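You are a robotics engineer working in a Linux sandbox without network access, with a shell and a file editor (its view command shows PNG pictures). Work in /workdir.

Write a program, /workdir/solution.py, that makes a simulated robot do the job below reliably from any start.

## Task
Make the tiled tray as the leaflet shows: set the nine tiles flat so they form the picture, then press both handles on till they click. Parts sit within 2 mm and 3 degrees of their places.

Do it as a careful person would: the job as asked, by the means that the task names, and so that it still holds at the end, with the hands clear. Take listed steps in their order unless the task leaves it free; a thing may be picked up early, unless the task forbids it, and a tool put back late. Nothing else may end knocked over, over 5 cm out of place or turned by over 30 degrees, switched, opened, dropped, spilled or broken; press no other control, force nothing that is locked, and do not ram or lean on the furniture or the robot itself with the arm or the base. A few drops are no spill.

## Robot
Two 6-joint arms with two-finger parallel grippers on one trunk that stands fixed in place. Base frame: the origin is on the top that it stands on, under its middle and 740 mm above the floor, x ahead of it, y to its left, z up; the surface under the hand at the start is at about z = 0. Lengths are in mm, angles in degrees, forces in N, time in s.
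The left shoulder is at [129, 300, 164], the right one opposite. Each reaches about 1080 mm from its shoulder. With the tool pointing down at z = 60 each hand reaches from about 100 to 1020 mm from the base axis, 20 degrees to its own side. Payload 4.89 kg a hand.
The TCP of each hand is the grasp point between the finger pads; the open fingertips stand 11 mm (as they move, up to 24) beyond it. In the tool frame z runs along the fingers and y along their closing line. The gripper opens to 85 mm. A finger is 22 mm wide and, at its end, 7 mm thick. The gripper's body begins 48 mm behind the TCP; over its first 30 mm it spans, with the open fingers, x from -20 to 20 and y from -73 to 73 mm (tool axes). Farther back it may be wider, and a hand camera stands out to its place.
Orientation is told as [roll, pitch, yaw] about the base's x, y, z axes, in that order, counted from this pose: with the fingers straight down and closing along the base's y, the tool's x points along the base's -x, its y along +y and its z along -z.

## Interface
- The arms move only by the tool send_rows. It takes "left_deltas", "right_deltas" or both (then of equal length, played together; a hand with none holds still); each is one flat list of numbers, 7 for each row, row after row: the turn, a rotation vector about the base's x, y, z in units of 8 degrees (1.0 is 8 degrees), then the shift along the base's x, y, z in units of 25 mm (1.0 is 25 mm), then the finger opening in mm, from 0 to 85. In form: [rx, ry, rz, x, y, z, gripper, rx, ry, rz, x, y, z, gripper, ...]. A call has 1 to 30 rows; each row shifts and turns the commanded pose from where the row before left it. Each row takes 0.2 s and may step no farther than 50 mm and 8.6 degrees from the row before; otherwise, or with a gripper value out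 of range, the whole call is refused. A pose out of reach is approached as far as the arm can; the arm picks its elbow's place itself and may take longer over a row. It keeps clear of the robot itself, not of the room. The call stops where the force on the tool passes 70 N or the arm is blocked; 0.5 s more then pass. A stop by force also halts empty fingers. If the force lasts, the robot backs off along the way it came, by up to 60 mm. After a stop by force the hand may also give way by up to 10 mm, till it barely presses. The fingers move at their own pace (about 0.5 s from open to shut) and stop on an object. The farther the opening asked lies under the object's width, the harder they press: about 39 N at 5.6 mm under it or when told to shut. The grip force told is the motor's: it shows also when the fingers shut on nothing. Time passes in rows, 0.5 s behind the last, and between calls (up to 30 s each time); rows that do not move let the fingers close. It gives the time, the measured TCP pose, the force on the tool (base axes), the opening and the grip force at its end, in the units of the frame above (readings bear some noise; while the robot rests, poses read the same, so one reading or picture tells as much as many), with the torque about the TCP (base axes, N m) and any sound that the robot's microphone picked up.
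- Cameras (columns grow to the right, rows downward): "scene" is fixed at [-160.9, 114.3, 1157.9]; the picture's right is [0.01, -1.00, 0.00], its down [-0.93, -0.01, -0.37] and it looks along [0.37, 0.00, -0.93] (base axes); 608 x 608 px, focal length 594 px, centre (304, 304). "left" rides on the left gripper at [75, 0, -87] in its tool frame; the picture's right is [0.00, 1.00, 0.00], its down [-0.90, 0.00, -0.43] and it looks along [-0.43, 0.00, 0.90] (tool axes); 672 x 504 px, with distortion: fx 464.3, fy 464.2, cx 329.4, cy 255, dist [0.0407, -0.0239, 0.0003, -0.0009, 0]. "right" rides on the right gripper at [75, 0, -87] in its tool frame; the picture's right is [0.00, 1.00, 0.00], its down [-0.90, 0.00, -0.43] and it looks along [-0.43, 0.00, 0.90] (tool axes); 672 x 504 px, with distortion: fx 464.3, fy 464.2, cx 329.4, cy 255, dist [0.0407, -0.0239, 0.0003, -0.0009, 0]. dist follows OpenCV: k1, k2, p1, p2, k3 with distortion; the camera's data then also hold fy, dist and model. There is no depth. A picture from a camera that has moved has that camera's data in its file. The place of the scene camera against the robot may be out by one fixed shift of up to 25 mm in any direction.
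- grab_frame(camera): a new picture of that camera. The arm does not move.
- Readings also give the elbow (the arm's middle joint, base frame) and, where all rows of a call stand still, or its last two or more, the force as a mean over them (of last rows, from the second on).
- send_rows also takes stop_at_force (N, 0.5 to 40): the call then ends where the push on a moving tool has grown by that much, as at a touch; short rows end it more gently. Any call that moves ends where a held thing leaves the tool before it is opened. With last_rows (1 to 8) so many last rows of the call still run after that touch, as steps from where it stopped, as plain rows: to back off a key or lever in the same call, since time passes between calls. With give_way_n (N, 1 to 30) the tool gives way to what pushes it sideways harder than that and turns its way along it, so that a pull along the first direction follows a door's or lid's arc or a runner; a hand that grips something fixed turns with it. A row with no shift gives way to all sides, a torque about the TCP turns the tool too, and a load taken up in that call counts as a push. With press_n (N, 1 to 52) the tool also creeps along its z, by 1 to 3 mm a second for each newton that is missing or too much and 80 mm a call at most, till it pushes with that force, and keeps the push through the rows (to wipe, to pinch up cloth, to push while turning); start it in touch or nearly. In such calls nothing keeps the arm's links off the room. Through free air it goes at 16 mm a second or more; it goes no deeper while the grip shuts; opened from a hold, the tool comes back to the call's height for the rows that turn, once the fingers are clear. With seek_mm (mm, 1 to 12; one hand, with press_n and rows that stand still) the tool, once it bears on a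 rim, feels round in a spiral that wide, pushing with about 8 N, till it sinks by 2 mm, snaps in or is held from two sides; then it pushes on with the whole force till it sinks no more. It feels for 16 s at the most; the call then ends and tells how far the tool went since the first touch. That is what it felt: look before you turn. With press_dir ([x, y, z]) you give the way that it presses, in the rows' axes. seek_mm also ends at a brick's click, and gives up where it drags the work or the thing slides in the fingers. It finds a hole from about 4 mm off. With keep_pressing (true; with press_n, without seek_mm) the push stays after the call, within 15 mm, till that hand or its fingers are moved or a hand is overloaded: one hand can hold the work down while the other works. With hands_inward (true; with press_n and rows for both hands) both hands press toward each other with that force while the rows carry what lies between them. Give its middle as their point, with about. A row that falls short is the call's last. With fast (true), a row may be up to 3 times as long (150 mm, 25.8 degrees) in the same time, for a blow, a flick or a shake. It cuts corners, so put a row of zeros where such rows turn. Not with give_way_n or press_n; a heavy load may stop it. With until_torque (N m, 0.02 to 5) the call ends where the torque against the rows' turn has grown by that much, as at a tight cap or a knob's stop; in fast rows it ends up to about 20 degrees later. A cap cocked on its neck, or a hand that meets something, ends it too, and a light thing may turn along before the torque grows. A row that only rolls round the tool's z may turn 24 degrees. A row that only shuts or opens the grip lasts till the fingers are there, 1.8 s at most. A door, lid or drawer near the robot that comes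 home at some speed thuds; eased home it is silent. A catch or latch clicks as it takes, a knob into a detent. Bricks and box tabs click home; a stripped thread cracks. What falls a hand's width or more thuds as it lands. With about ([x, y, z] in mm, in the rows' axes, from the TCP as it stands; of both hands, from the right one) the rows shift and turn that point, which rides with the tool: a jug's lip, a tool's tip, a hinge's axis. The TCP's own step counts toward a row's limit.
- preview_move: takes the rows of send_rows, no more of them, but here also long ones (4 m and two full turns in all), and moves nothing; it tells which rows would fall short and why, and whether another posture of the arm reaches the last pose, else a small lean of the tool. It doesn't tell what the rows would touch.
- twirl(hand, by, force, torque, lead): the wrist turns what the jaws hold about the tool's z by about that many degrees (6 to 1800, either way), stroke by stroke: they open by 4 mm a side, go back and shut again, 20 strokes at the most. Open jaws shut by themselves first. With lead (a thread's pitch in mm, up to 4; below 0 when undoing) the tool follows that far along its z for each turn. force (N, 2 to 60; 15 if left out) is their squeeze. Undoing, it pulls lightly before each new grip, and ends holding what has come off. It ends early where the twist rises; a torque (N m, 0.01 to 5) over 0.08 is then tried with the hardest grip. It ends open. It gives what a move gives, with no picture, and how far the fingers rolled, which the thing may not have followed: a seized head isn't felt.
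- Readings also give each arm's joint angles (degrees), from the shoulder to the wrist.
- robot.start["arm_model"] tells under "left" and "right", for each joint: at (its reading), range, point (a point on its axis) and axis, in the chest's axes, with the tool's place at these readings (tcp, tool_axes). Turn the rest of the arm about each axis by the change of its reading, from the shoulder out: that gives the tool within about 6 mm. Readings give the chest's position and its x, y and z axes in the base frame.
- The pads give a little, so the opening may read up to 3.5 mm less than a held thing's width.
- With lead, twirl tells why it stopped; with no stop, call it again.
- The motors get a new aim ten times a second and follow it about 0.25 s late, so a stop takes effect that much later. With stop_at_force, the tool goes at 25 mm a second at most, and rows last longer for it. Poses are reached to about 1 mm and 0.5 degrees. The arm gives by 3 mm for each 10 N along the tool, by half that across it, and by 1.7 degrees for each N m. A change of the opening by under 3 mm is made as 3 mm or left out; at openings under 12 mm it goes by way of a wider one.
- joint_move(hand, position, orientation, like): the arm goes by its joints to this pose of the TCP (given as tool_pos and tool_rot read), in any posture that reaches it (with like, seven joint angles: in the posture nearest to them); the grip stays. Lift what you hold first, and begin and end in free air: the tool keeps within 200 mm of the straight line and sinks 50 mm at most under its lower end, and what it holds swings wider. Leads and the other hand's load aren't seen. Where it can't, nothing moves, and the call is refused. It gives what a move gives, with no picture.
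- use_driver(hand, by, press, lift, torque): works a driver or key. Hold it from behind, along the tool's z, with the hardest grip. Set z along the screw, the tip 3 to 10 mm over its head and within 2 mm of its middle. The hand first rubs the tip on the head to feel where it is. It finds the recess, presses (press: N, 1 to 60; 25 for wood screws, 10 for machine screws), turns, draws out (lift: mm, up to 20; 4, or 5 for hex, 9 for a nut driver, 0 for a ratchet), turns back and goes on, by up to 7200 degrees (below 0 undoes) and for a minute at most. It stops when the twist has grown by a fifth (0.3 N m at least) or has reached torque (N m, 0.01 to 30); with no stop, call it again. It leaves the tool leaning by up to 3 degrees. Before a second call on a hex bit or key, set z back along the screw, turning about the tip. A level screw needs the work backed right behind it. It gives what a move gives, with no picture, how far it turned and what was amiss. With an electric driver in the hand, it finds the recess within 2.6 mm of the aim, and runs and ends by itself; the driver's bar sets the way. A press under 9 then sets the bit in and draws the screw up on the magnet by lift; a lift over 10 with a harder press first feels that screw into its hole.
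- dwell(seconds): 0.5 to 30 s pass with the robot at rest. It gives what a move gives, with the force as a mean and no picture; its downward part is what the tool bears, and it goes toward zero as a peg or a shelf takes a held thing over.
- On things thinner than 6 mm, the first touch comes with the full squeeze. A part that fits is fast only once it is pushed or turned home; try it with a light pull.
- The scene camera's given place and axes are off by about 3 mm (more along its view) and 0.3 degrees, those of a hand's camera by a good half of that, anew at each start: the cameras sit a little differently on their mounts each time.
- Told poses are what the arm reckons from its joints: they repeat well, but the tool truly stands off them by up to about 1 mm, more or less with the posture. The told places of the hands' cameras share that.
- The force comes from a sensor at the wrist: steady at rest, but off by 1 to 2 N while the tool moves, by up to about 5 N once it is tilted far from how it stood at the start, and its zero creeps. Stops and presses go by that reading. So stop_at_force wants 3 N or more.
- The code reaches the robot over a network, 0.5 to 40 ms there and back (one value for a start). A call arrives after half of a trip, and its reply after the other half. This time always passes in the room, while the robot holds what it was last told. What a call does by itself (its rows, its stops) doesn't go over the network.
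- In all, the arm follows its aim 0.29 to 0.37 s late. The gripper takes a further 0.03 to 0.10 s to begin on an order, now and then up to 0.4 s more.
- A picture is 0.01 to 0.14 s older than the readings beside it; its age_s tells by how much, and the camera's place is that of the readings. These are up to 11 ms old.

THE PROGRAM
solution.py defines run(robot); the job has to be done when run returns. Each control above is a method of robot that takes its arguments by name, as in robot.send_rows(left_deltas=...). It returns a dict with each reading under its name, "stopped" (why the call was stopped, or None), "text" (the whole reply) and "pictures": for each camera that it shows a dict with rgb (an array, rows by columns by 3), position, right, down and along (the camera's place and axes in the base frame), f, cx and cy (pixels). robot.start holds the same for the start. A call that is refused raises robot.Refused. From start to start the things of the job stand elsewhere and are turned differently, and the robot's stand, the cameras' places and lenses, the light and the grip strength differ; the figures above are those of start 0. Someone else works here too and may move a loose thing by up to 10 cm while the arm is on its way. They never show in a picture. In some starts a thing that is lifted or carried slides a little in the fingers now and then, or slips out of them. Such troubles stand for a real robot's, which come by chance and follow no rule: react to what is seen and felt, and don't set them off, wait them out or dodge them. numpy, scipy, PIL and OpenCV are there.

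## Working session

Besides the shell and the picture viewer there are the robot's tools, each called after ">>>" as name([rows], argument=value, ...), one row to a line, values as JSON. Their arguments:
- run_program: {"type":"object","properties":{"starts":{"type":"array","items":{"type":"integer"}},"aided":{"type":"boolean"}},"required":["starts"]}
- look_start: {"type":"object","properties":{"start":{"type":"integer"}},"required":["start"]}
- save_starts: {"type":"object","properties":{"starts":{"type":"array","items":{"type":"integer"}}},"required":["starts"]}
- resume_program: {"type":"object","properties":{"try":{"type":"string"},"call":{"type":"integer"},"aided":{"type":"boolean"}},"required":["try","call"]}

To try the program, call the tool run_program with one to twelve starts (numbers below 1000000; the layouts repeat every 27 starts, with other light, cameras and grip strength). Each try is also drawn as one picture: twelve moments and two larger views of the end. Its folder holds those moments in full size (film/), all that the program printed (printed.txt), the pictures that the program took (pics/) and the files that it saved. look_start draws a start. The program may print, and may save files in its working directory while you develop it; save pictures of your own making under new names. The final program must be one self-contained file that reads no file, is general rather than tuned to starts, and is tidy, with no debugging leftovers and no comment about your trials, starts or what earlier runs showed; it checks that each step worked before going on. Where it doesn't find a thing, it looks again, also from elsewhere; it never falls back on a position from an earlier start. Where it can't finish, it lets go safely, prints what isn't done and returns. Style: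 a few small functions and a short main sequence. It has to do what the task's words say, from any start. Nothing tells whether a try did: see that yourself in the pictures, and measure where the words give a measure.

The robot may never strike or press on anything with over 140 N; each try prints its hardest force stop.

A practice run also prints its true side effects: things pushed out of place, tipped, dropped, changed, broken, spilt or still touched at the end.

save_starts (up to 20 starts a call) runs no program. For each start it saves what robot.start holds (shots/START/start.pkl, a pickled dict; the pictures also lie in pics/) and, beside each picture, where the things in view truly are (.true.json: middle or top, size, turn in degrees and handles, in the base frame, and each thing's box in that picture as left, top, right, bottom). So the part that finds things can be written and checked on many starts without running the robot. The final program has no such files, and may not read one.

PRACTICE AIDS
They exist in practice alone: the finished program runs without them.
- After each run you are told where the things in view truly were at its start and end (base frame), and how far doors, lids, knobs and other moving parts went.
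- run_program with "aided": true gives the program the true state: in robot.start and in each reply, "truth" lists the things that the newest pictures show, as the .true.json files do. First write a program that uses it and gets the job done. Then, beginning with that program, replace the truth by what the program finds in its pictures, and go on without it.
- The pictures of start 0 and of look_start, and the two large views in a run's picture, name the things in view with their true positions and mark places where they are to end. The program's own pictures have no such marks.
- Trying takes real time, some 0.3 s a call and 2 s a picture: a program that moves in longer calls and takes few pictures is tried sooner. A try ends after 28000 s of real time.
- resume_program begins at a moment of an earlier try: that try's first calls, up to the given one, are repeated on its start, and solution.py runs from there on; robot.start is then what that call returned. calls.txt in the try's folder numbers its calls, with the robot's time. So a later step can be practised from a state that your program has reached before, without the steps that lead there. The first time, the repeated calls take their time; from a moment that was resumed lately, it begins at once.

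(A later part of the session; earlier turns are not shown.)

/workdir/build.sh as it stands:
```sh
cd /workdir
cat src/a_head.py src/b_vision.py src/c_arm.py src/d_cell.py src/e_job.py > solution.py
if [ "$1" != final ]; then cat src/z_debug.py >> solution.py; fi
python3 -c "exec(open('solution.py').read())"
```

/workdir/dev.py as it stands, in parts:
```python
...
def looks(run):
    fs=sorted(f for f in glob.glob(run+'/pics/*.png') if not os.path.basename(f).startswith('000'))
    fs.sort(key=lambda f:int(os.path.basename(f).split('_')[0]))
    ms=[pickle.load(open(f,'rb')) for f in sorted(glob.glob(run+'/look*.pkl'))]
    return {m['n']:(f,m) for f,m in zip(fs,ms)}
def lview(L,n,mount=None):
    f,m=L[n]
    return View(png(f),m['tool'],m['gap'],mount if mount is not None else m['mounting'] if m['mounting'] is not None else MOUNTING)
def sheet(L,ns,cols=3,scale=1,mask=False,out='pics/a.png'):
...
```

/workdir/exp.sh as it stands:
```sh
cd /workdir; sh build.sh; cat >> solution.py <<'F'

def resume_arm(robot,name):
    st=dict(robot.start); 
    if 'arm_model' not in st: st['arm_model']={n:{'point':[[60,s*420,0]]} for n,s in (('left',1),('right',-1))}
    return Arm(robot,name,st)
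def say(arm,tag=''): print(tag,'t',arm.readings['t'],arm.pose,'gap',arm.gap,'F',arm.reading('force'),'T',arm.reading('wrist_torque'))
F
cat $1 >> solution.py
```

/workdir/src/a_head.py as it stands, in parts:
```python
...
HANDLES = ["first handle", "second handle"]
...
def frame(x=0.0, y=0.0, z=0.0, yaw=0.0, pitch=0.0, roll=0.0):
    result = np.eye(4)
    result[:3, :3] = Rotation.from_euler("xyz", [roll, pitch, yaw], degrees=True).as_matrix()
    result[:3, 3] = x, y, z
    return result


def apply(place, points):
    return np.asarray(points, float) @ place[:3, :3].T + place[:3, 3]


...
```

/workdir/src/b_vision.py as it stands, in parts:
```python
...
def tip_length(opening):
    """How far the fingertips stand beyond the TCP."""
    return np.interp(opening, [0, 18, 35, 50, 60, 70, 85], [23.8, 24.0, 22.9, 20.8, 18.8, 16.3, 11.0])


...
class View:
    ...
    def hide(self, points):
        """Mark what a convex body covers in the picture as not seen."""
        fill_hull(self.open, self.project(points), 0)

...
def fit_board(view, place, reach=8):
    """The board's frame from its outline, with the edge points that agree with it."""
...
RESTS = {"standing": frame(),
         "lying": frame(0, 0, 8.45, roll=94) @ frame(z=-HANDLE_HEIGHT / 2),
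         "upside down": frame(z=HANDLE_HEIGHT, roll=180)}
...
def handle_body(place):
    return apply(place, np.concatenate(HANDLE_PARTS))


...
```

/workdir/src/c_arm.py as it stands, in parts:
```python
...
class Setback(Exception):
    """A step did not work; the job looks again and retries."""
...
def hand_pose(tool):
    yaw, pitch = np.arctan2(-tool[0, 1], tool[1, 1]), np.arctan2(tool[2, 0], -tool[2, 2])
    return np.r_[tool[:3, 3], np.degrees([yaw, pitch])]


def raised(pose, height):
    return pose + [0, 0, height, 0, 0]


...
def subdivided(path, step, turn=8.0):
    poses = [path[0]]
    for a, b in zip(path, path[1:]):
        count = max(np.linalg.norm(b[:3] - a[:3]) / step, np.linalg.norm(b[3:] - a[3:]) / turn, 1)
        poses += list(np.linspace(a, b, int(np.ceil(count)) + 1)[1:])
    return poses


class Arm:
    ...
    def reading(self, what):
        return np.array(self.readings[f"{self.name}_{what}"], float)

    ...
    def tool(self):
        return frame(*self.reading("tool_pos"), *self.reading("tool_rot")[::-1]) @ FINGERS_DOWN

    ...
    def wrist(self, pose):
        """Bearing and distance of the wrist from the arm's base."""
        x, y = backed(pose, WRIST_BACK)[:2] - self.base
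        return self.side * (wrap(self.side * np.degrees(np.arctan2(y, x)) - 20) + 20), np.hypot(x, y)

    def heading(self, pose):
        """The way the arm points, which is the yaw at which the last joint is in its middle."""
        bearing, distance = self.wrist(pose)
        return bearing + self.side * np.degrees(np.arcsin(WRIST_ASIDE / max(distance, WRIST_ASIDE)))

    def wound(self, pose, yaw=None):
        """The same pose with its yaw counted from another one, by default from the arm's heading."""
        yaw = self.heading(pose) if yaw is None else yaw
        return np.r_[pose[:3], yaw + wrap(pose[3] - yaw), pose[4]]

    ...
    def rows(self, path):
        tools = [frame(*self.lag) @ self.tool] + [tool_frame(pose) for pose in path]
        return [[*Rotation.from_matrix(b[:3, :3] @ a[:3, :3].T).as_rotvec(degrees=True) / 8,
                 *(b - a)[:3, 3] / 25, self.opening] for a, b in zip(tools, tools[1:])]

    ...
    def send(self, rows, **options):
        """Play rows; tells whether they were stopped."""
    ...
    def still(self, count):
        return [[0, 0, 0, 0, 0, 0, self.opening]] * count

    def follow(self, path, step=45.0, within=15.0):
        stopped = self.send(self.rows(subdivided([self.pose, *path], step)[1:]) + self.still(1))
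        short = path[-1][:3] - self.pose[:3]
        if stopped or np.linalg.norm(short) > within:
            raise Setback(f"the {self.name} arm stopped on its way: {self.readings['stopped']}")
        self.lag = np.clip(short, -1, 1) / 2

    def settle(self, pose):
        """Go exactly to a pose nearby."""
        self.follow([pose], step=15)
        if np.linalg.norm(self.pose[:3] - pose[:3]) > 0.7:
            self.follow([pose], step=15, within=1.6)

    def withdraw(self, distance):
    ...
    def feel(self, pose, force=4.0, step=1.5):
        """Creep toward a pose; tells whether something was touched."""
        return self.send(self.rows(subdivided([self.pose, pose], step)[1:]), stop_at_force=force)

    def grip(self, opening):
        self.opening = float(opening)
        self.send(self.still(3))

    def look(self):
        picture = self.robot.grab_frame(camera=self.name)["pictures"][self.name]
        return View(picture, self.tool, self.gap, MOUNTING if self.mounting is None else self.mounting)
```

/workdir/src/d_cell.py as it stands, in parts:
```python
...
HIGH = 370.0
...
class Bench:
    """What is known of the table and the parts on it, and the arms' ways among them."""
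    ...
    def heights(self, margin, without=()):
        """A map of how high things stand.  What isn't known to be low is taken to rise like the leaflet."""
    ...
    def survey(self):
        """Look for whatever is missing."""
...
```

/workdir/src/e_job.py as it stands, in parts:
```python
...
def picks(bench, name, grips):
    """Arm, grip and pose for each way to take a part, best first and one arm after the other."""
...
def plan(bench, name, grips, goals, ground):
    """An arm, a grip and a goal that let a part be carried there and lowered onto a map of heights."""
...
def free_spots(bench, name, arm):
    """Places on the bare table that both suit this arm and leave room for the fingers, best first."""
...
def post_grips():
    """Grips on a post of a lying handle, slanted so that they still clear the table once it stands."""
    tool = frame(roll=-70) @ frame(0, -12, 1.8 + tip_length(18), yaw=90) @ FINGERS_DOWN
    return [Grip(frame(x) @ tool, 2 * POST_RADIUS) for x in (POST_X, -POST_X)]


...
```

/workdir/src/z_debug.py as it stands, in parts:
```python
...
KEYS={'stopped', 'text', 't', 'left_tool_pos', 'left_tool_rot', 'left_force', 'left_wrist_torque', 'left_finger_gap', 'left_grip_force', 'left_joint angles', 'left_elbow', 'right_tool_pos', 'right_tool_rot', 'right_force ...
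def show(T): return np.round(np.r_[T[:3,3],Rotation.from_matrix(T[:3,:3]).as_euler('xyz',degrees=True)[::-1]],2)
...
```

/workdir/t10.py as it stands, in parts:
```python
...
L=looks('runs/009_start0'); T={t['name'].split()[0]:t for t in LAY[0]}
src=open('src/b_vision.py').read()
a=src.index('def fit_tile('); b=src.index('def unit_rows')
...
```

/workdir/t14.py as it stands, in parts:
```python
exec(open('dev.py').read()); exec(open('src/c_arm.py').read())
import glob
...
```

View /workdir/pics/a.png

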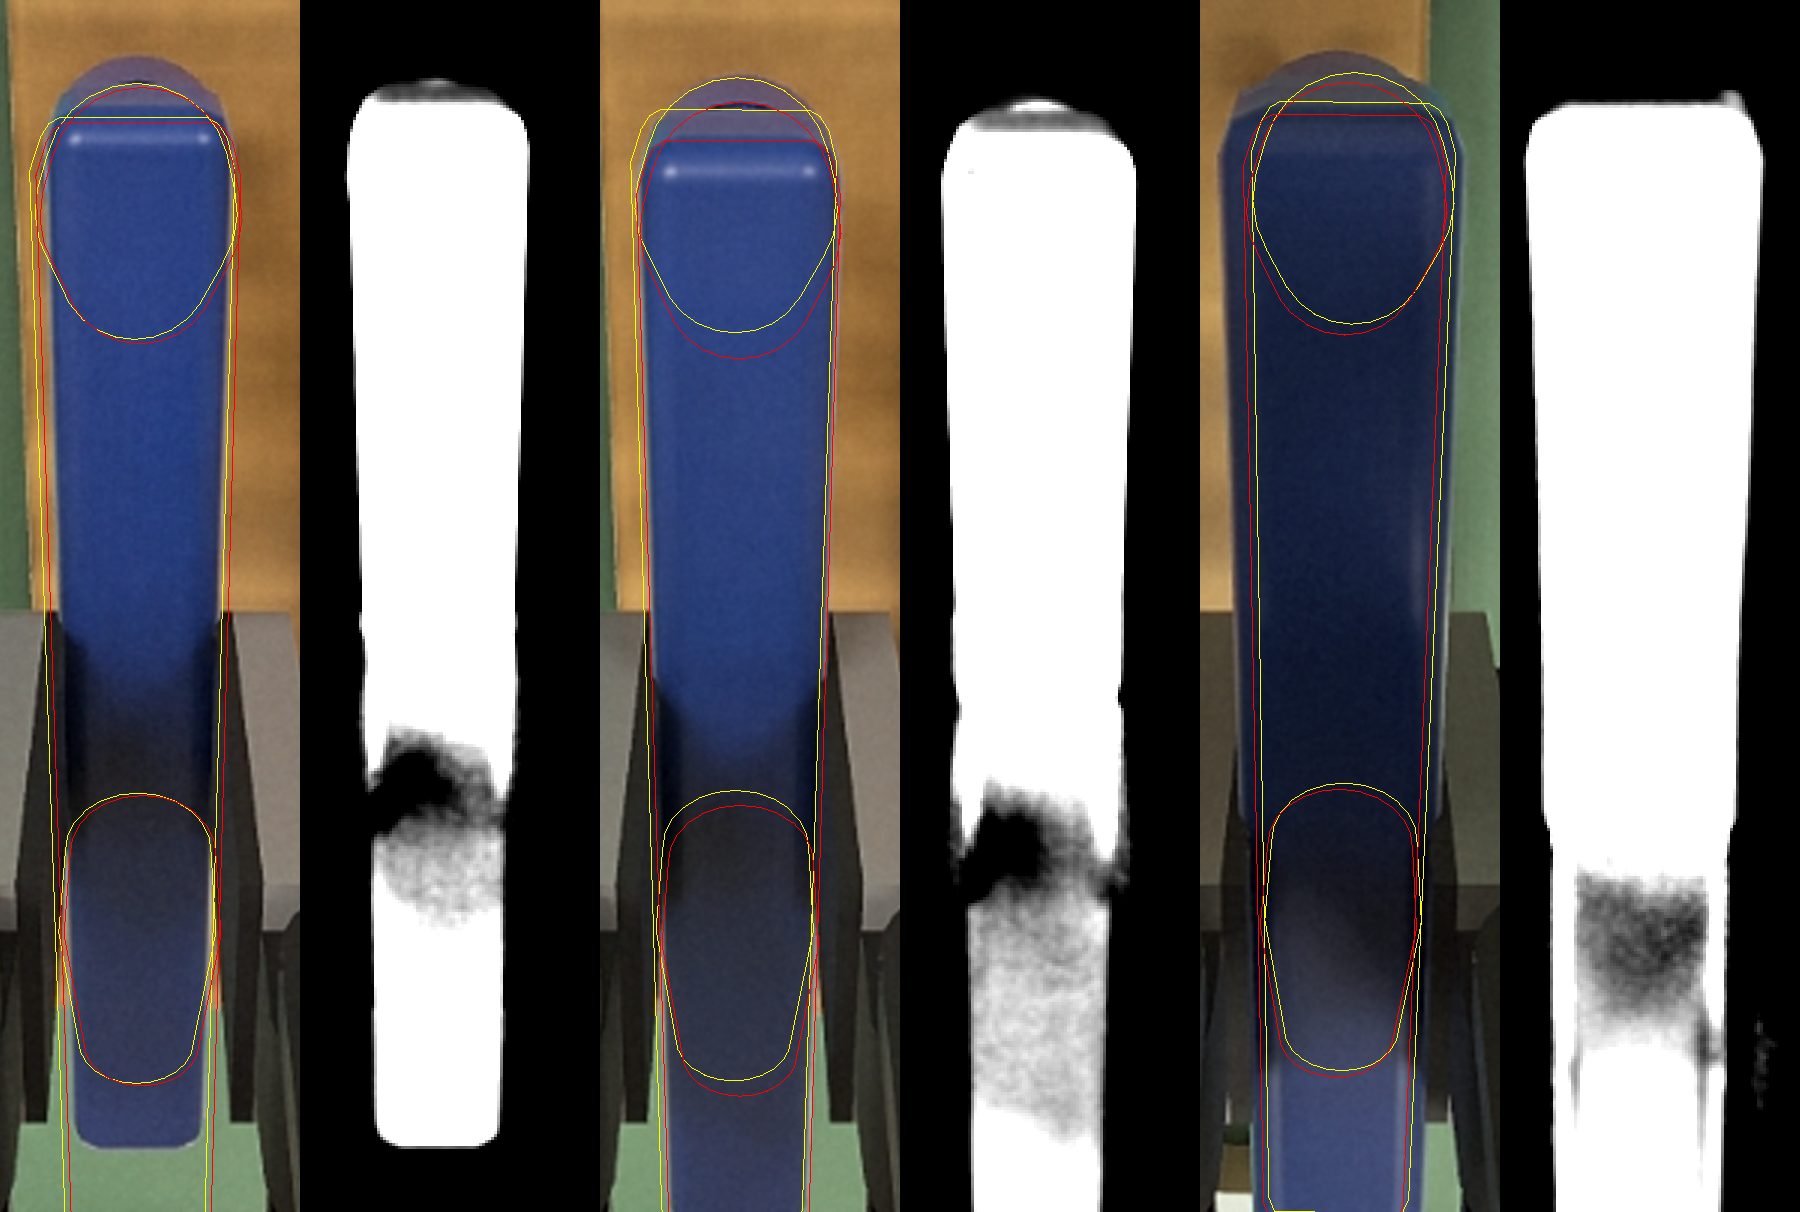

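```bash
cd /workdir && grep -n "grab_frame" runs/015_start12/calls.txt | sed -n 17,24p | cut -c1-200; sed -n '108,125p' runs/015_start12/calls.txt | cut -c1-160
python3 - <<'E'
exec(open('/workdir/dev.py').read())
L=looks('/workdir/runs/015_start12'); m=L[22][1]
np.set_printoptions(precision=7)
print(repr(m['mounting'])); print(repr(m['load'][1]), m['gap'])
E
```

```text
75:75 143.7 s grab_frame
85:85 160.5 s grab_frame
95:95 179.1 s grab_frame
100:100 185.1 s grab_frame
103:103 190.6 s grab_frame
112:112 205.5 s grab_frame
126:126 233.3 s grab_frame
131:131 238.3 s grab_frame
108 198.2 s send_rows
109 199.9 s send_rows
110 200.0 s preview_move
111 205.5 s send_rows
112 205.5 s grab_frame
113 206.7 s send_rows
114 208.4 s send_rows
115 211.1 s send_rows
116 213.8 s send_rows
117 216.5 s send_rows
118 219.9 s send_rows
119 222.6 s send_rows
120 225.4 s send_rows
121 227.3 s send_rows
122 228.8 s send_rows
123 230.7 s send_rows
124 230.8 s preview_move
125 233.3 s send_rows
array([[  0.0053789,  -0.902869 ,  -0.4298821,  74.9801248],
       [  0.999984 ,   0.0056103,   0.000729 ,   0.0221102],
       [  0.0017536,  -0.4298792,   0.9028847, -85.0433958],
       [  0.       ,   0.       ,   0.       ,   1.       ]])
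array([[-0.9999972,  0.0023509, -0.0000082,  0.3816587],
       [ 0.0023509,  0.9999911, -0.0034906,  0.341496 ],
       [ 0.       , -0.0034907, -0.9999939, 50.1      ],
       [ 0.       ,  0.       ,  0.       ,  1.       ]]) 14.1
```

```bash
cd /workdir && cat > x3.py <<'E'
def run(robot):
    arm=resume_arm(robot,'left'); arm.opening=6
    arm.mounting=np.array([[0.0053789,-0.902869,-0.4298821,74.9801248],[0.999984,0.0056103,0.000729,0.0221102],[0.0017536,-0.4298792,0.9028847,-85.0433958],[0,0,0,1]])
    held=np.array([[-0.9999972,0.0023509,-0.0000082,0.3816587],[0.0023509,0.9999911,-0.0034906,0.341496],[0,-0.0034907,-0.9999939,50.1],[0,0,0,1]])
    board=frame(329.6,193.63,0,-92.71)
    v=arm.look(); v.hide(handle_body(arm.tool@np.linalg.inv(held)))
    b2=fit_board(v,board,3)[0]; print(show(b2))
    seat=frame(107,0,14,90)
    held0=held.copy(); held0[1,3]=0
    for dx,dy in [(0,0),(1,0),(-1,0),(0,1),(0,-1),(2,0),(-2,0),(0,2),(0,-2),(.5,.5),(-.5,.5),(.5,-.5),(-.5,-.5),(1.5,0),(-1.5,0),(0,1.5),(0,-1.5),(0,0)]:
        pose=arm.wound(hand_pose(board@seat@frame(dx,dy)@held0),arm.pose[3])
        arm.follow([raised(pose,16)]); arm.settle(raised(pose,12.5))
        t=arm.feel(raised(pose,-1),force=3.5,step=1)
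        rel=show(np.linalg.inv(board@seat)@arm.tool@np.linalg.inv(held0))
        print((dx,dy),t,rel,arm.reading('force'),arm.reading('wrist_torque'))
        arm.follow([raised(arm.pose,16-rel[2])],step=5)
    arm.follow([raised(pose,25)])
    v=arm.look(); v.hide(handle_body(arm.tool@np.linalg.inv(held)))
    print(show(fit_board(v,board,3)[0]))
E
sh exp.sh x3.py
```

```text
(no output)
```

>>> resume_program(try="015_start12", call=111)

```text
start 12: the program ran to its end; ended at 311 s after 75 calls; force stops 0; side effects: az handle0 is still touched; picture: runs/016_start12/film.png
truly, at the start (base frame, mm): oak board middle [329.0, 193.0, 12.0], turned -93.0 degrees; sun tile middle [282.0, -14.0, 5.0], turned -151.0 degrees; flag tile middle [228.0, 418.0, 5.0], turned 26.0 degrees; swallow tile middle [444.0, 517.0, 5.0], turned 133.0 degrees; foresail tile middle [159.0, 118.0, 5.0], turned -98.0 degrees; mainsail tile middle [108.0, 29.0, 5.0], turned 167.0 degrees; lighthouse tile middle [242.0, 574.0, 5.0], turned 102.0 degrees; sardine tile middle [273.0, -324.0, 5.0], turned 134.0 degrees; hull tile middle [367.0, -148.0, 5.0], turned 81.0 degrees; wave tile middle [364.0, 382.0, 5.0], turned 36.0 degrees; tray handle middle [179.0, 506.0, 21.0], turned -76.0 degrees; tray handle middle [101.0, -83.0, 8.0], turned -8.0 degrees; felt pad box middle [642.0, -311.0, 55.0], turned -100.0 degrees; cork sheet box middle [642.0, -303.0, 20.0], turned -94.0 degrees; grout box middle [692.0, 657.0, 85.0], turned -86.0 degrees; leaflet middle [613.0, 136.0, 133.0], turned -96.0 degrees
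truly, at the end (base frame, mm): oak board middle [329.0, 193.0, 12.0], turned -93.0 degrees; sun tile middle [282.0, -14.0, 5.0], turned -151.0 degrees; flag tile middle [228.0, 418.0, 5.0], turned 26.0 degrees; swallow tile middle [444.0, 517.0, 5.0], turned 133.0 degrees; foresail tile middle [159.0, 118.0, 5.0], turned -98.0 degrees; mainsail tile middle [108.0, 29.0, 5.0], turned 167.0 degrees; lighthouse tile middle [242.0, 574.0, 5.0], turned 102.0 degrees; sardine tile middle [273.0, -324.0, 5.0], turned 134.0 degrees; hull tile middle [367.0, -148.0, 5.0], turned 81.0 degrees; wave tile middle [364.0, 382.0, 5.0], turned 36.0 degrees; tray handle middle [324.0, 86.0, 60.0], turned 87.0 degrees; tray handle middle [101.0, -83.0, 8.0], turned -8.0 degrees; leaflet middle [613.0, 136.0, 133.0], turned -96.0 degrees
[329.21 193.37   0.   -92.81   0.     0.  ]
(0, 0) True [ 0.   -0.14  8.7   0.04  0.1   0.1 ] [-0.7 -0.1  0.3] [-0.03 -0.07  0.  ]
(1, 0) True [ 0.12 -0.44  8.7   0.04  0.1   0.1 ] [-0.3 -0.5  0.5] [0.02 0.04 0.  ]
(-1, 0) True [-0.61  0.03  1.5   0.04  0.1   0.1 ] [-0.2  0.2  0.4] [-0.04 -0.06  0.  ]
(0, 1) True [-0.37  0.54  8.8  -0.06 -0.2  -0.  ] [-0.3  0.3  0.4] [-0.07 -0.01  0.  ]
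(0, -1) True [-0.39 -0.77  1.4  -0.06 -0.1   0.1 ] [-0.1  0.6  1. ] [0.02 0.01 0.02]
(2, 0) True [ 2.48 -0.13 10.1  -0.06 -0.1   0.1 ] [-0.2  0.7  1.3] [-0.08 -0.03  0.01]
(-2, 0) True [-2.68 -0.24 10.   -0.06  0.3   0.  ] [ 0.1 -0.2  1.2] [ 0.03 -0.01  0.  ]
(0, 2) True [ 0.38  2.26  9.9  -0.16 -0.    0.2 ] [0.  0.2 0.6] [-0.05 -0.04  0.  ]
(0, -2) True [ 0.04 -1.07  8.4  -0.16 -0.    0.3 ] [-0.1  0.9  1.3] [ 0.07  0.02 -0.03]
(0.5, 0.5) True [ 0.01 -0.16  8.7   0.34  0.1   0.2 ] [-0.6 -0.7  1.1] [-0.05 -0.01 -0.03]
(-0.5, 0.5) True [-0.52  0.34  8.   -0.16  0.1   0.1 ] [0.4 0.1 0.3] [-0.04  0.06 -0.01]
(0.5, -0.5) True [ 0.34 -0.92  9.4  -0.16  0.1   0.1 ] [-0.3  0.   0.9] [0.07 0.04 0.02]
(-0.5, -0.5) True [-0.7  -0.17  1.4  -0.06  0.1   0.1 ] [-0.3  0.   1.3] [ 0.   -0.05  0.  ]
(1.5, 0) True [ 1.48  0.38 10.1  -0.06 -0.    0.5 ] [ 0.3 -0.2  1.5] [0.03 0.07 0.02]
(-1.5, 0) True [-1.   -0.04  1.3  -0.06 -0.    0.5 ] [0.  0.3 0.9] [-0.05 -0.04  0.01]
(0, 1.5) True [-0.3   2.09  9.9   0.44 -0.    0.5 ] [-0.2  0.1  1.4] [-0.02 -0.01  0.01]
(0, -1.5) True [ 0.24 -1.15 10.1   0.14 -0.    0.2 ] [-0.1  0.   1.3] [0.04 0.   0.  ]
(0, 0) True [-0.32  0.04  1.2   0.14 -0.    0.1 ] [0.3 0.2 1.2] [-0.01  0.04  0.02]
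[328.51 193.44   0.   -92.72   0.     0.  ]
```

```bash
cd /workdir && cat > x3.py <<'E'
def run(robot):
    arm=resume_arm(robot,'left'); arm.opening=6
    arm.mounting=np.array([[0.0053789,-0.902869,-0.4298821,74.9801248],[0.999984,0.0056103,0.000729,0.0221102],[0.0017536,-0.4298792,0.9028847,-85.0433958],[0,0,0,1]])
    held=np.array([[-0.9999972,0.0023509,-0.0000082,0.3816587],[0.0023509,0.9999911,-0.0034906,0.341496],[0,-0.0034907,-0.9999939,50.1],[0,0,0,1]])
    board=frame(329.6,193.63,0,-92.71)
    seat=frame(107,0,14,90)
    held0=held.copy(); held0[1,3]=0
    def rel(): return show(np.linalg.inv(board@seat)@arm.tool@np.linalg.inv(held0))
    for dx,dy,seek in [(.3,0,0),(-.7,.7,0),(-1.8,-.3,0),(2,0,4),(-3,0,4),(-.7,2.2,4),(-2,-2.5,4),(0,0,4)]:
        pose=arm.wound(hand_pose(board@seat@frame(dx,dy)@held0),arm.pose[3])
        arm.follow([raised(pose,25)])
        v=arm.look(); v.hide(handle_body(arm.tool@np.linalg.inv(held)))
        print('board',show(fit_board(v,board,3)[0]))
        arm.settle(raised(pose,12.5))
        t=arm.feel(raised(pose,-1),force=3.5,step=1)
        print((dx,dy),t,rel(),arm.reading('force'),arm.reading('wrist_torque'))
        if seek: arm.send(arm.still(3),press_n=8,seek_mm=seek)
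        else: arm.send(arm.still(10),press_n=8)
        print('   ->',rel(),arm.reading('force'),arm.reading('wrist_torque'),arm.readings['t'])
        if (dx,dy)!=(0,0): arm.follow([raised(arm.pose,16-rel()[2])],step=5)
    arm.grip(24); arm.follow([raised(arm.pose,25)]); arm.grip(0)
    top=np.r_[apply(board@seat,[0,0,42+tip_length(0)]),pose[3],0]
    arm.settle(raised(top,5)); t=arm.feel(raised(top,-3),step=1); print('touch',t,arm.pose-top)
    for f in 10,15,20,25,30,35,40,45,50:
        arm.send(arm.still(6),press_n=f); print(f,arm.pose-top,arm.reading('force'),arm.reading('wrist_torque'),arm.readings.keys()-KEYS)
    arm.follow([raised(top,6)]); t=arm.feel(raised(top,-3),step=1); print('touch',t,arm.pose-top)
    arm.opening=85; arm.follow([raised(top,60)]); arm.look()
E
sh exp.sh x3.py
```

```text
(no output)
```

>>> resume_program(try="015_start12", call=111)

```text
start 12: the program crashed; ended at 361 s after 65 calls; force stops 0; side effects: az handle0 is still touched; picture: runs/017_start12/film.png
truly, at the start (base frame, mm): oak board middle [329.0, 193.0, 12.0], turned -93.0 degrees; sun tile middle [282.0, -14.0, 5.0], turned -151.0 degrees; flag tile middle [228.0, 418.0, 5.0], turned 26.0 degrees; swallow tile middle [444.0, 517.0, 5.0], turned 133.0 degrees; foresail tile middle [159.0, 118.0, 5.0], turned -98.0 degrees; mainsail tile middle [108.0, 29.0, 5.0], turned 167.0 degrees; lighthouse tile middle [242.0, 574.0, 5.0], turned 102.0 degrees; sardine tile middle [273.0, -324.0, 5.0], turned 134.0 degrees; hull tile middle [367.0, -148.0, 5.0], turned 81.0 degrees; wave tile middle [364.0, 382.0, 5.0], turned 36.0 degrees; tray handle middle [179.0, 506.0, 21.0], turned -76.0 degrees; tray handle middle [101.0, -83.0, 8.0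], turned -8.0 degrees; felt pad box middle [642.0, -311.0, 55.0], turned -100.0 degrees; cork sheet box middle [642.0, -303.0, 20.0], turned -94.0 degrees; grout box middle [692.0, 657.0, 85.0], turned -86.0 degrees; leaflet middle [613.0, 136.0, 133.0], turned -96.0 degrees
truly, at the end (base frame, mm): oak board middle [315.0, 192.0, 12.0], turned -94.0 degrees; sun tile middle [282.0, -14.0, 5.0], turned -151.0 degrees; flag tile middle [228.0, 418.0, 5.0], turned 26.0 degrees; swallow tile middle [444.0, 517.0, 5.0], turned 133.0 degrees; foresail tile middle [159.0, 118.0, 5.0], turned -98.0 degrees; mainsail tile middle [108.0, 29.0, 5.0], turned 167.0 degrees; lighthouse tile middle [242.0, 574.0, 5.0], turned 102.0 degrees; sardine tile middle [273.0, -324.0, 5.0], turned 134.0 degrees; hull tile middle [367.0, -148.0, 5.0], turned 81.0 degrees; wave tile middle [364.0, 382.0, 5.0], turned 36.0 degrees; tray handle middle [317.0, 87.0, 65.0], turned 88.0 degrees; tray handle middle [101.0, -83.0, 8.0], turned -8.0 degrees; leaflet middle [613.0, 136.0, 133.0], turned -96.0 degrees
.1 -0.3  0.8] [ 0.05 -0.03  0.01]
   !! t 334.5 left [327.4  82.   46.8  -2.9   0. ] gap 13.6 ['the left tool went since the first touch: [1.4, -3.9, -15.0]', 'stopped in row 3 (left hand): it sank and bears again, or is held from two sides; the commanded pose is now the measured one']
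   -> [  2.7   -4.35 -17.3   -0.06  -0.     0.3 ] [ 0.2 -0.6  2.3] [0.06 0.09 0.02] 334.5
touch True [ 0.86 -0.35  0.8  -0.06  0.  ]
10 [ 0.56 -0.55 -8.   -0.06  0.  ] [-2.5  1.1 10.6] [ 0.15  0.11 -0.02] {"left joints allow a turn about the tool's z of", 'right_mean force', 'left_mean force'}
15 [ 0.56 -0.55 -8.1  -0.06  0.  ] [-3.7  2.2 14.3] [ 0.03 -0.21  0.05] {"left joints allow a turn about the tool's z of", 'right_mean force', 'left_mean force'}
20 [ 0.56 -0.55 -8.1  -0.06  0.  ] [-5.5  3.7 21.3] [ 0.07 -0.01  0.  ] {"left joints allow a turn about the tool's z of", 'right_mean force', 'left_mean force'}
25 [ 0.56 -0.55 -8.1  -0.06  0.  ] [-5.9  4.  23.6] [0.06 0.02 0.  ] {"left joints allow a turn about the tool's z of", 'right_mean force', 'left_mean force'}
30 [ 0.56 -0.55 -8.1  -0.06  0.  ] [-7.1  5.1 29.5] [ 0.09  0.07 -0.01] {"left joints allow a turn about the tool's z of", 'right_mean force', 'left_mean force'}
35 [  1.26  -0.75 -11.4   -0.05  -0.2 ] [-3.3  5.5 31.7] [0.14 0.1  0.02] {"left joints allow a turn about the tool's z of", 'right_mean force', 'left_mean force'}
40 [  2.16  -0.65 -18.2   -0.06  -0.5 ] [-1.1  3.7 31.7] [0.08 0.04 0.01] {"left joints allow a turn about the tool's z of", 'right_mean force', 'left_mean force'}
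45 [  2.66  -0.65 -31.9   -0.06  -0.5 ] [-1.1  3.3 31.7] [ 0.13 -0.01 -0.01] {"left joints allow a turn about the tool's z of", 'right_mean force', 'left_mean force'}
50 [  2.96  -0.75 -41.6   -0.06  -0.5 ] [-1.9  7.7 49.6] [ 0.15  0.28 -0.03] {"left joints allow a turn about the tool's z of", 'right_mean force', 'left_mean force'}
Traceback (most recent call last):
  File "solution.py", line 1368, in run
    arm.follow([raised(top,6)]); t=arm.feel(raised(top,-3),step=1); print('touch',t,arm.pose-top)
    ~~~~~~~~~~^^^^^^^^^^^^^^^^^
  File "solution.py", line 686, in follow
    raise Setback(f"the {self.name} arm stopped on its way: {self.readings['stopped']}")
<run_path>.Setback: the left arm stopped on its way: None
```

```bash
cd /workdir && cat runs/017*/printed.txt | cut -c1-420
```

```text
board [328.99 193.45   0.   -92.77   0.     0.  ]
(0.3, 0) True [0.38 0.29 9.3  0.04 0.1  0.  ] [-0.5  0.1  0.8] [-0.08 -0.05 -0.01]
   -> [0.09 0.08 8.8  0.04 0.1  0.  ] [-4.8  0.7  7.1] [-0.04 -0.02  0.  ] 212.3
board [328.95 193.41   0.   -92.74   0.     0.  ]
(-0.7, 0.7) True [-0.29  0.43  8.5  -0.06 -0.4   0.1 ] [-0.4 -0.7  1.3] [-0.05 -0.03  0.01]
   -> [-0.92  0.97  1.3  -0.06  0.2   0.5 ] [-0.9 -0.3  6.9] [-0.02  0.   -0.01] 220.6
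board [328.71 194.1    0.   -92.8    0.     0.  ]
(-1.8, -0.3) True [-1.52  0.1   9.1  -0.06  0.1   0.  ] [ 0.8 -0.1  0.2] [ 0.12  0.01 -0.03]
   -> [-0.91 -0.09  1.3  -0.16 -0.    0.1 ] [1.2 1.7 6.2] [ 0.05 -0.02 -0.04] 229.0
board [328.5  193.74   0.   -92.94   0.     0.  ]
(2, 0) True [ 2.78 -0.12 10.3   0.34 -0.1   0.1 ] [-0.1 -0.3  1.1] [ 0.03 -0.04 -0.01]
   !! t 245.0 left [324.1  87.   63.6  -3.7   0.1] gap 14.1 ['the left tool went since the first touch: [-3.5, 0.7, -10.4]', 'stopped in row 3 (left hand): it sank and bears again, or is held from two sides; the commanded pose is now the measured one']
   -> [-0.92  0.15 -0.5  -0.86  0.1  -0.1 ] [-0.3  0.1  2.2] [0.01 0.03 0.01] 245.0
board [328.87 193.89   0.   -93.03   0.     0.  ]
(-3, 0) True [-1.86  0.14  7.   -0.06 -0.3   0.2 ] [-0.3 -0.1  0.6] [ 0.02 -0.03  0.01]
   !! t 269.7 left [326.   86.6  59.8  -2.2  -0.2] gap 14.1 ['the left tool went since the first touch: [3.2, -0.1, -3.7]']
   -> [ 1.25  0.44 -4.3   0.64 -0.2   0.6 ] [-0.1  5.7  9.1] [ 0.21 -0.06 -0.23] 269.7
board [327.56 192.4    0.   -92.38   0.     0.  ]
(-0.7, 2.2) True [-0.53  2.3   4.9  -0.26 -0.1   0.3 ] [-0.3 -0.7  1.3] [ 0.12 -0.09  0.01]
   !! t 285.6 left [323.4  85.2  57.5  -2.8   0.1] gap 13.6 ['the left tool went since the first touch: [-0.9, -3.6, -10.9]', 'stopped in row 3 (left hand): it sank and bears again, or is held from two sides; the commanded pose is now the measured one']
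   -> [-1.54 -1.43 -6.6   0.04  0.1   0.2 ] [-0.2  0.8  2.4] [-0.05  0.01  0.  ] 285.6
board [326.41 192.49   0.   -92.84   0.     0.  ]
(-2, -2.5) True [-1.92 -2.68  1.9   0.04 -0.3   0.3 ] [-0.2  0.2  0.9] [ 0.   -0.02  0.02]
   !! t 311.5 left [318.6  83.6  53.1  -2.1  -0.5] gap 13.6 ['the left tool went since the first touch: [-4.1, -0.8, -4.2]']
   -> [ -5.73  -3.6  -11.     0.74  -0.5   -0.2 ] [ 1.1 -7.4  8. ] [-0.13 -0.04 -0.19] 311.5
board [329.56 192.7    0.   -92.22   0.     0.  ]
(0, 0) False [ 1.17 -0.27 -1.3  -0.06 -0.1  -0.1 ] [-0.1 -0.3  0.8] [ 0.05 -0.03  0.01]
   !! t 334.5 left [327.4  82.   46.8  -2.9   0. ] gap 13.6 ['the left tool went since the first touch: [1.4, -3.9, -15.0]', 'stopped in row 3 (left hand): it sank and bears again, or is held from two sides; the commanded pose is now the measured one']
   -> [  2.7   -4.35 -17.3   -0.06  -0.     0.3 ] [ 0.2 -0.6  2.3] [0.06 0.09 0.02] 334.5
touch True [ 0.86 -0.35  0.8  -0.06  0.  ]
10 [ 0.56 -0.55 -8.   -0.06  0.  ] [-2.5  1.1 10.6] [ 0.15  0.11 -0.02] {"left joints allow a turn about the tool's z of", 'right_mean force', 'left_mean force'}
15 [ 0.56 -0.55 -8.1  -0.06  0.  ] [-3.7  2.2 14.3] [ 0.03 -0.21  0.05] {"left joints allow a turn about the tool's z of", 'right_mean force', 'left_mean force'}
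20 [ 0.56 -0.55 -8.1  -0.06  0.  ] [-5.5  3.7 21.3] [ 0.07 -0.01  0.  ] {"left joints allow a turn about the tool's z of", 'right_mean force', 'left_mean force'}
25 [ 0.56 -0.55 -8.1  -0.06  0.  ] [-5.9  4.  23.6] [0.06 0.02 0.  ] {"left joints allow a turn about the tool's z of", 'right_mean force', 'left_mean force'}
30 [ 0.56 -0.55 -8.1  -0.06  0.  ] [-7.1  5.1 29.5] [ 0.09  0.07 -0.01] {"left joints allow a turn about the tool's z of", 'right_mean force', 'left_mean force'}
35 [  1.26  -0.75 -11.4   -0.05  -0.2 ] [-3.3  5.5 31.7] [0.14 0.1  0.02] {"left joints allow a turn about the tool's z of", 'right_mean force', 'left_mean force'}
40 [  2.16  -0.65 -18.2   -0.06  -0.5 ] [-1.1  3.7 31.7] [0.08 0.04 0.01] {"left joints allow a turn about the tool's z of", 'right_mean force', 'left_mean force'}
45 [  2.66  -0.65 -31.9   -0.06  -0.5 ] [-1.1  3.3 31.7] [ 0.13 -0.01 -0.01] {"left joints allow a turn about the tool's z of", 'right_mean force', 'left_mean force'}
50 [  2.96  -0.75 -41.6   -0.06  -0.5 ] [-1.9  7.7 49.6] [ 0.15  0.28 -0.03] {"left joints allow a turn about the tool's z of", 'right_mean force', 'left_mean force'}
Traceback (most recent call last):
  File "solution.py", line 1368, in run
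    arm.follow([raised(top,6)]); t=arm.feel(raised(top,-3),step=1); print('touch',t,arm.pose-top)
    ~~~~~~~~~~^^^^^^^^^^^^^^^^^
  File "solution.py", line 686, in follow
    raise Setback(f"the {self.name} arm stopped on its way: {self.readings['stopped']}")
<run_path>.Setback: the left arm stopped on its way: None
```

```bash
cd /workdir && cat > x3.py <<'E'
def run(robot):
    arm=resume_arm(robot,'left'); arm.opening=6
    arm.mounting=np.array([[0.0053789,-0.902869,-0.4298821,74.9801248],[0.999984,0.0056103,0.000729,0.0221102],[0.0017536,-0.4298792,0.9028847,-85.0433958],[0,0,0,1]])
    held=np.array([[-0.9999972,0.0023509,-0.0000082,0.3816587],[0.0023509,0.9999911,-0.0034906,0.341496],[0,-0.0034907,-0.9999939,50.1],[0,0,0,1]])
    board=frame(329.6,193.63,0,-92.71)
    seat=frame(107,0,14,90)
    held0=held.copy(); held0[1,3]=0
    def rel(): return show(np.linalg.inv(board@seat)@arm.tool@np.linalg.inv(held0))
    todo=[(.3,0,1),(.3,0,2),(-.7,.7,1),(-1.8,-.3,1),(0,-1.1,1),(2,0,1),(-.7,-1.4,2),(-0.6,-.3,1)]
    for k,(dx,dy,gw) in enumerate(todo):
        pose=arm.wound(hand_pose(board@seat@frame(dx,dy)@held0),arm.pose[3])
        arm.follow([raised(pose,25)])
        v=arm.look(); v.hide(handle_body(arm.tool@np.linalg.inv(held)))
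        print('board',show(fit_board(v,board,3)[0]))
        arm.settle(raised(pose,12.5))
        t=arm.feel(raised(pose,-1),force=3.5,step=1)
        print((dx,dy,gw),t,rel(),arm.reading('force'),arm.reading('wrist_torque'))
        arm.send(arm.still(12),press_n=7,give_way_n=gw)
        print('   ->',rel(),arm.reading('force'),arm.reading('wrist_torque'),arm.readings['t'])
        if k<len(todo)-1: arm.follow([raised(arm.pose,16-rel()[2])],step=5)
    arm.grip(24); arm.follow([raised(pose,25)]); arm.grip(0)
    top=np.r_[apply(board@seat,[0,0,42+tip_length(0)]),pose[3],0]
    arm.settle(raised(top,5)); t=arm.feel(raised(top,-3),step=1); print('touch',t,arm.pose-top)
    for f in 10,15,20,25,30,35,40,45,50:
        arm.send(arm.still(6),press_n=f); print(f,arm.pose-top,arm.gap,arm.reading('force'),arm.reading('wrist_torque'),[k for k in arm.readings.keys()-KEYS if 'left' not in k and 'right' not in k])
    arm.follow([raised(top,6)]); t=arm.feel(raised(top,-3),step=1); print('touch',t,arm.pose-top)
    arm.follow([raised(top,10)]);arm.opening=85; arm.follow([raised(top,60)]); arm.look()
E
sh exp.sh x3.py
```

```text
(no output)
```

>>> resume_program(try="015_start12", call=111)

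```text
start 12: the program ran to its end; ended at 306 s after 68 calls; force stops 0; side effects: none; picture: runs/018_start12/film.png
truly, at the start (base frame, mm): oak board middle [329.0, 193.0, 12.0], turned -93.0 degrees; sun tile middle [282.0, -14.0, 5.0], turned -151.0 degrees; flag tile middle [228.0, 418.0, 5.0], turned 26.0 degrees; swallow tile middle [444.0, 517.0, 5.0], turned 133.0 degrees; foresail tile middle [159.0, 118.0, 5.0], turned -98.0 degrees; mainsail tile middle [108.0, 29.0, 5.0], turned 167.0 degrees; lighthouse tile middle [242.0, 574.0, 5.0], turned 102.0 degrees; sardine tile middle [273.0, -324.0, 5.0], turned 134.0 degrees; hull tile middle [367.0, -148.0, 5.0], turned 81.0 degrees; wave tile middle [364.0, 382.0, 5.0], turned 36.0 degrees; tray handle middle [179.0, 506.0, 21.0], turned -76.0 degrees; tray handle middle [101.0, -83.0, 8.0], turned -8.0 degrees; felt pad box middle [642.0, -311.0, 55.0], turned -100.0 degrees; cork sheet box middle [642.0, -303.0, 20.0], turned -94.0 degrees; grout box middle [692.0, 657.0, 85.0], turned -86.0 degrees; leaflet middle [613.0, 136.0, 133.0], turned -96.0 degrees
truly, at the end (base frame, mm): oak board middle [329.0, 193.0, 12.0], turned -93.0 degrees; sun tile middle [282.0, -14.0, 5.0], turned -151.0 degrees; flag tile middle [228.0, 418.0, 5.0], turned 26.0 degrees; swallow tile middle [444.0, 517.0, 5.0], turned 133.0 degrees; foresail tile middle [159.0, 118.0, 5.0], turned -98.0 degrees; mainsail tile middle [108.0, 29.0, 5.0], turned 167.0 degrees; lighthouse tile middle [242.0, 574.0, 5.0], turned 102.0 degrees; sardine tile middle [273.0, -324.0, 5.0], turned 134.0 degrees; hull tile middle [367.0, -148.0, 5.0], turned 81.0 degrees; wave tile middle [364.0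, 382.0, 5.0], turned 36.0 degrees; tray handle middle [323.0, 86.0, 35.0], turned 87.0 degrees; tray handle middle [101.0, -83.0, 8.0], turned -8.0 degrees; leaflet middle [613.0, 136.0, 133.0], turned -96.0 degrees
 0.02 -0.07  0.01] 212.4
board [328.85 193.42   0.   -92.75   0.     0.  ]
(0.3, 0, 2) True [ 0.29 -0.34  1.5  -0.06 -0.1   0.1 ] [-0.5  0.1  1.3] [ 0.02 -0.02  0.01]
   -> [ 0.39 -0.33  1.4  -0.06 -0.1   0.1 ] [-1.1  0.5  6.6] [0.08 0.08 0.02] 223.1
board [329.01 193.47   0.   -92.66   0.     0.  ]
(-0.7, 0.7, 1) True [-0.47  0.54  8.7  -0.06 -0.2  -0.  ] [ 0.1 -0.4  1.1] [-0.12 -0.05  0.  ]
   -> [ 0.19  0.4   1.5  -0.06 -0.    0.6 ] [-1.1  0.4  6.9] [-0.06 -0.07  0.01] 231.9
board [328.88 193.44   0.   -92.81   0.     0.  ]
(-1.8, -0.3, 1) True [-1.22 -0.51  9.1  -0.06 -0.2   0.1 ] [1.3 0.3 1. ] [0.02 0.02 0.  ]
   -> [-0.91 -0.49  1.3  -0.16 -0.1   0.1 ] [-0.9  0.5  6.7] [ 0.07  0.   -0.02] 240.6
board [328.73 193.79   0.   -92.84   0.     0.  ]
(0, -1.1, 1) True [-0.5  -0.32  8.7  -0.06 -0.1   0.5 ] [-0.4  0.3  1.1] [0.01 0.03 0.02]
   -> [-0.91 -0.35  1.3  -0.06 -0.2   0.5 ] [-0.8  0.1  3.8] [ 0.06 -0.06 -0.01] 249.1
board [328.41 193.65   0.   -92.85   0.     0.  ]
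(2, 0, 1) True [ 1.66  0.19  9.9  -0.16 -0.2   0.4 ] [0.3 0.1 1.3] [0.   0.03 0.02]
   -> [ 1.52 -0.02  9.9  -0.06 -0.3  -0.4 ] [-1.4 -1.3  8.1] [-0.03 -0.03  0.02] 258.7
board [328.15 193.6    0.   -92.8    0.     0.  ]
(-0.7, -1.4, 2) True [-0.86 -0.72  8.2  -0.16  0.1   0.4 ] [0.6 0.5 0.5] [-0.02  0.09  0.04]
   -> [-0.87 -0.82  1.2  -0.26 -0.    0.4 ] [0.  1.1 6. ] [ 0.11 -0.05 -0.04] 267.3
board [328.42 193.21   0.   -92.84   0.     0.  ]
(-0.6, -0.3, 1) True [-0.35  0.1   9.7   0.24 -0.3   0.3 ] [-0.6  0.3  0.6] [-0.03 -0.08  0.  ]
   -> [-0.71 -0.21  1.1   0.14 -0.1   0.3 ] [-2.   1.2  9.1] [ 0.08  0.08 -0.04] 276.9
touch True [ 0.36  0.05  1.5  -0.16 -0.1 ]
10 [ 0.46 -0.25  1.4  -0.26  0.  ] 0.0 [-1.3  0.9  9.2] [ 0.06  0.15 -0.04] []
15 [ 0.46 -0.45  1.3  -0.36  0.  ] 0.0 [-2.5  1.6 14.5] [ 0.08  0.18 -0.07] []
20 [ 0.66 -0.35  1.1  -0.26  0.1 ] 0.0 [-3.5  1.6 19.8] [ 0.04  0.24 -0.05] []
   !! t 292.0 left [324.6  86.8  80.   -3.1  -0.1] gap 0.0 ['heard: snap']
25 [ 0.06  0.05  0.2  -0.26 -0.1 ] 0.0 [-5.3  4.3 25.3] [ 0.11  0.2  -0.04] ['heard']
30 [ 0.16 -0.05  0.2  -0.26 -0.1 ] 0.0 [-6.4  5.  30.5] [ 0.12  0.21 -0.04] []
35 [ 0.16 -0.05  0.2  -0.26 -0.1 ] 0.0 [-7.5  6.  36.2] [ 0.14  0.26 -0.03] []
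40 [ 0.26 -0.05  0.2  -0.26 -0.1 ] 0.0 [-8.   6.2 38.9] [ 0.17  0.29 -0.03] []
45 [ 0.26 -0.05  0.1  -0.26 -0.1 ] 0.0 [-9.2  7.2 44.4] [ 0.15  0.33 -0.01] []
50 [ 0.36 -0.15  0.1  -0.26 -0.1 ] 0.0 [-10.8   8.6  52.3] [ 0.17  0.38 -0.02] []
touch True [ 1.06  0.05  0.3  -0.16  0.  ]
```

```bash
cd /workdir && cat runs/018*/printed.txt | cut -c1-420
```

```text
board [328.99 193.45   0.   -92.77   0.     0.  ]
(0.3, 0, 1) True [ 1.05  0.71 10.    0.04 -0.    0.1 ] [-0.3 -0.6  0.8] [ 0.09 -0.08  0.01]
   -> [-0.48  0.29  3.51 -0.06  0.5  -0.2 ] [-0.3 -0.3  0.5] [ 0.02 -0.07  0.01] 212.4
board [328.85 193.42   0.   -92.75   0.     0.  ]
(0.3, 0, 2) True [ 0.29 -0.34  1.5  -0.06 -0.1   0.1 ] [-0.5  0.1  1.3] [ 0.02 -0.02  0.01]
   -> [ 0.39 -0.33  1.4  -0.06 -0.1   0.1 ] [-1.1  0.5  6.6] [0.08 0.08 0.02] 223.1
board [329.01 193.47   0.   -92.66   0.     0.  ]
(-0.7, 0.7, 1) True [-0.47  0.54  8.7  -0.06 -0.2  -0.  ] [ 0.1 -0.4  1.1] [-0.12 -0.05  0.  ]
   -> [ 0.19  0.4   1.5  -0.06 -0.    0.6 ] [-1.1  0.4  6.9] [-0.06 -0.07  0.01] 231.9
board [328.88 193.44   0.   -92.81   0.     0.  ]
(-1.8, -0.3, 1) True [-1.22 -0.51  9.1  -0.06 -0.2   0.1 ] [1.3 0.3 1. ] [0.02 0.02 0.  ]
   -> [-0.91 -0.49  1.3  -0.16 -0.1   0.1 ] [-0.9  0.5  6.7] [ 0.07  0.   -0.02] 240.6
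board [328.73 193.79   0.   -92.84   0.     0.  ]
(0, -1.1, 1) True [-0.5  -0.32  8.7  -0.06 -0.1   0.5 ] [-0.4  0.3  1.1] [0.01 0.03 0.02]
   -> [-0.91 -0.35  1.3  -0.06 -0.2   0.5 ] [-0.8  0.1  3.8] [ 0.06 -0.06 -0.01] 249.1
board [328.41 193.65   0.   -92.85   0.     0.  ]
(2, 0, 1) True [ 1.66  0.19  9.9  -0.16 -0.2   0.4 ] [0.3 0.1 1.3] [0.   0.03 0.02]
   -> [ 1.52 -0.02  9.9  -0.06 -0.3  -0.4 ] [-1.4 -1.3  8.1] [-0.03 -0.03  0.02] 258.7
board [328.15 193.6    0.   -92.8    0.     0.  ]
(-0.7, -1.4, 2) True [-0.86 -0.72  8.2  -0.16  0.1   0.4 ] [0.6 0.5 0.5] [-0.02  0.09  0.04]
   -> [-0.87 -0.82  1.2  -0.26 -0.    0.4 ] [0.  1.1 6. ] [ 0.11 -0.05 -0.04] 267.3
board [328.42 193.21   0.   -92.84   0.     0.  ]
(-0.6, -0.3, 1) True [-0.35  0.1   9.7   0.24 -0.3   0.3 ] [-0.6  0.3  0.6] [-0.03 -0.08  0.  ]
   -> [-0.71 -0.21  1.1   0.14 -0.1   0.3 ] [-2.   1.2  9.1] [ 0.08  0.08 -0.04] 276.9
touch True [ 0.36  0.05  1.5  -0.16 -0.1 ]
10 [ 0.46 -0.25  1.4  -0.26  0.  ] 0.0 [-1.3  0.9  9.2] [ 0.06  0.15 -0.04] []
15 [ 0.46 -0.45  1.3  -0.36  0.  ] 0.0 [-2.5  1.6 14.5] [ 0.08  0.18 -0.07] []
20 [ 0.66 -0.35  1.1  -0.26  0.1 ] 0.0 [-3.5  1.6 19.8] [ 0.04  0.24 -0.05] []
   !! t 292.0 left [324.6  86.8  80.   -3.1  -0.1] gap 0.0 ['heard: snap']
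25 [ 0.06  0.05  0.2  -0.26 -0.1 ] 0.0 [-5.3  4.3 25.3] [ 0.11  0.2  -0.04] ['heard']
30 [ 0.16 -0.05  0.2  -0.26 -0.1 ] 0.0 [-6.4  5.  30.5] [ 0.12  0.21 -0.04] []
35 [ 0.16 -0.05  0.2  -0.26 -0.1 ] 0.0 [-7.5  6.  36.2] [ 0.14  0.26 -0.03] []
40 [ 0.26 -0.05  0.2  -0.26 -0.1 ] 0.0 [-8.   6.2 38.9] [ 0.17  0.29 -0.03] []
45 [ 0.26 -0.05  0.1  -0.26 -0.1 ] 0.0 [-9.2  7.2 44.4] [ 0.15  0.33 -0.01] []
50 [ 0.36 -0.15  0.1  -0.26 -0.1 ] 0.0 [-10.8   8.6  52.3] [ 0.17  0.38 -0.02] []
touch True [ 1.06  0.05  0.3  -0.16  0.  ]
```

```bash
cd /workdir && python3 - <<'E'
def sub(f,a,b,n=1):
    s=open(f).read(); assert s.count(a)>=1,(f,a); open(f,'w').write(s.replace(a,b) if n==0 else s.replace(a,b,n))
B,C,D,J='src/b_vision.py','src/c_arm.py','src/d_cell.py','src/e_job.py'
sub(C,'''        stopped = self.send(self.rows(subdivided([self.pose, *path], step)[1:]) + self.still(1))
        short = path[-1][:3] - self.pose[:3]
        if stopped or np.linalg.norm(short) > within:
            raise Setback(f"the {self.name} arm stopped on its way: {self.readings['stopped']}")
        self.lag = np.clip(short, -1, 1) / 2

    def settle(self, pose):
        """Go exactly to a pose nearby."""
        self.follow([pose], step=15)
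        if np.linalg.norm(self.pose[:3] - pose[:3]) > 0.7:
            self.follow([pose], step=15, within=1.6)
''','''        rows = self.rows(subdivided([self.pose, *path], step)[1:])
        stopped = self.send(rows + self.still(1))
        short = path[-1][:3] - self.pose[:3]
        if stopped or np.linalg.norm(short) > within:
            raise Setback(f"the {self.name} arm stopped on its way: {self.readings['stopped']}")
        if np.linalg.norm(short) < 1.1:
            self.lag = short * (1 if len(rows) < 3 else 0.5)

    def settle(self, pose):
        """Go exactly to a pose nearby."""
        self.follow([pose], step=15)
        if not self.lag.any():
            self.follow([pose], step=15, within=1.8)
''')
E
cat > x4.py <<'E'
def run(robot):
    bench=Bench(robot)
    for arm in bench.arms:
        arm.follow([raised(arm.pose, max(HIGH - arm.pose[2], 0))])
    bench.survey()
    pickle.dump(dict(green=bench.green,bare=bench.bare,loose=bench.loose,board=bench.board),open('bench.pkl','wb'))
    def cf(arm,path):
        try: reply = arm.robot.preview_move(**{f"{arm.name}_deltas": np.ravel(arm.rows(path)).tolist()})
        except arm.robot.Refused as e:
            print('refused',e,len(path)); return False
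        ok="fall short" not in reply["text"]
        print(arm.name,len(path),path[-1],np.round(arm.wrist(path[-1])),'ok' if ok else reply['text'][:400].replace('\n',' | '))
        if not ok:
            import re
            m=re.search(r'rows? (\d+)',reply['text'])
            if m: k=min(int(m.group(1))-1,len(path)-1); print('       at',path[k],np.round(arm.wrist(path[k])))
        return ok
    Arm.can_follow=cf
    for name in HANDLES:
        print('=====',name)
        spots = {arm: free_spots(bench, name, arm) for arm in bench.arms}
        rest=RESTS['standing']
        def goals(arm, grip):
            for spot, turn in itertools.product(spots[arm], (0, 25, -25, 50, -50)):
                yaw = arm.heading(np.r_[spot, 0, 0, 0]) + turn - hand_pose(rest @ grip.tool)[3]
                yield frame(*spot, 0, yaw) @ rest
        print([(a.name,p) for a,g,p in picks(bench,name,post_grips())])
        plan(bench, name, post_grips(), goals, bench.heights(12, [name]))
E
sh exp.sh x4.py
```

```text
(no output)
```

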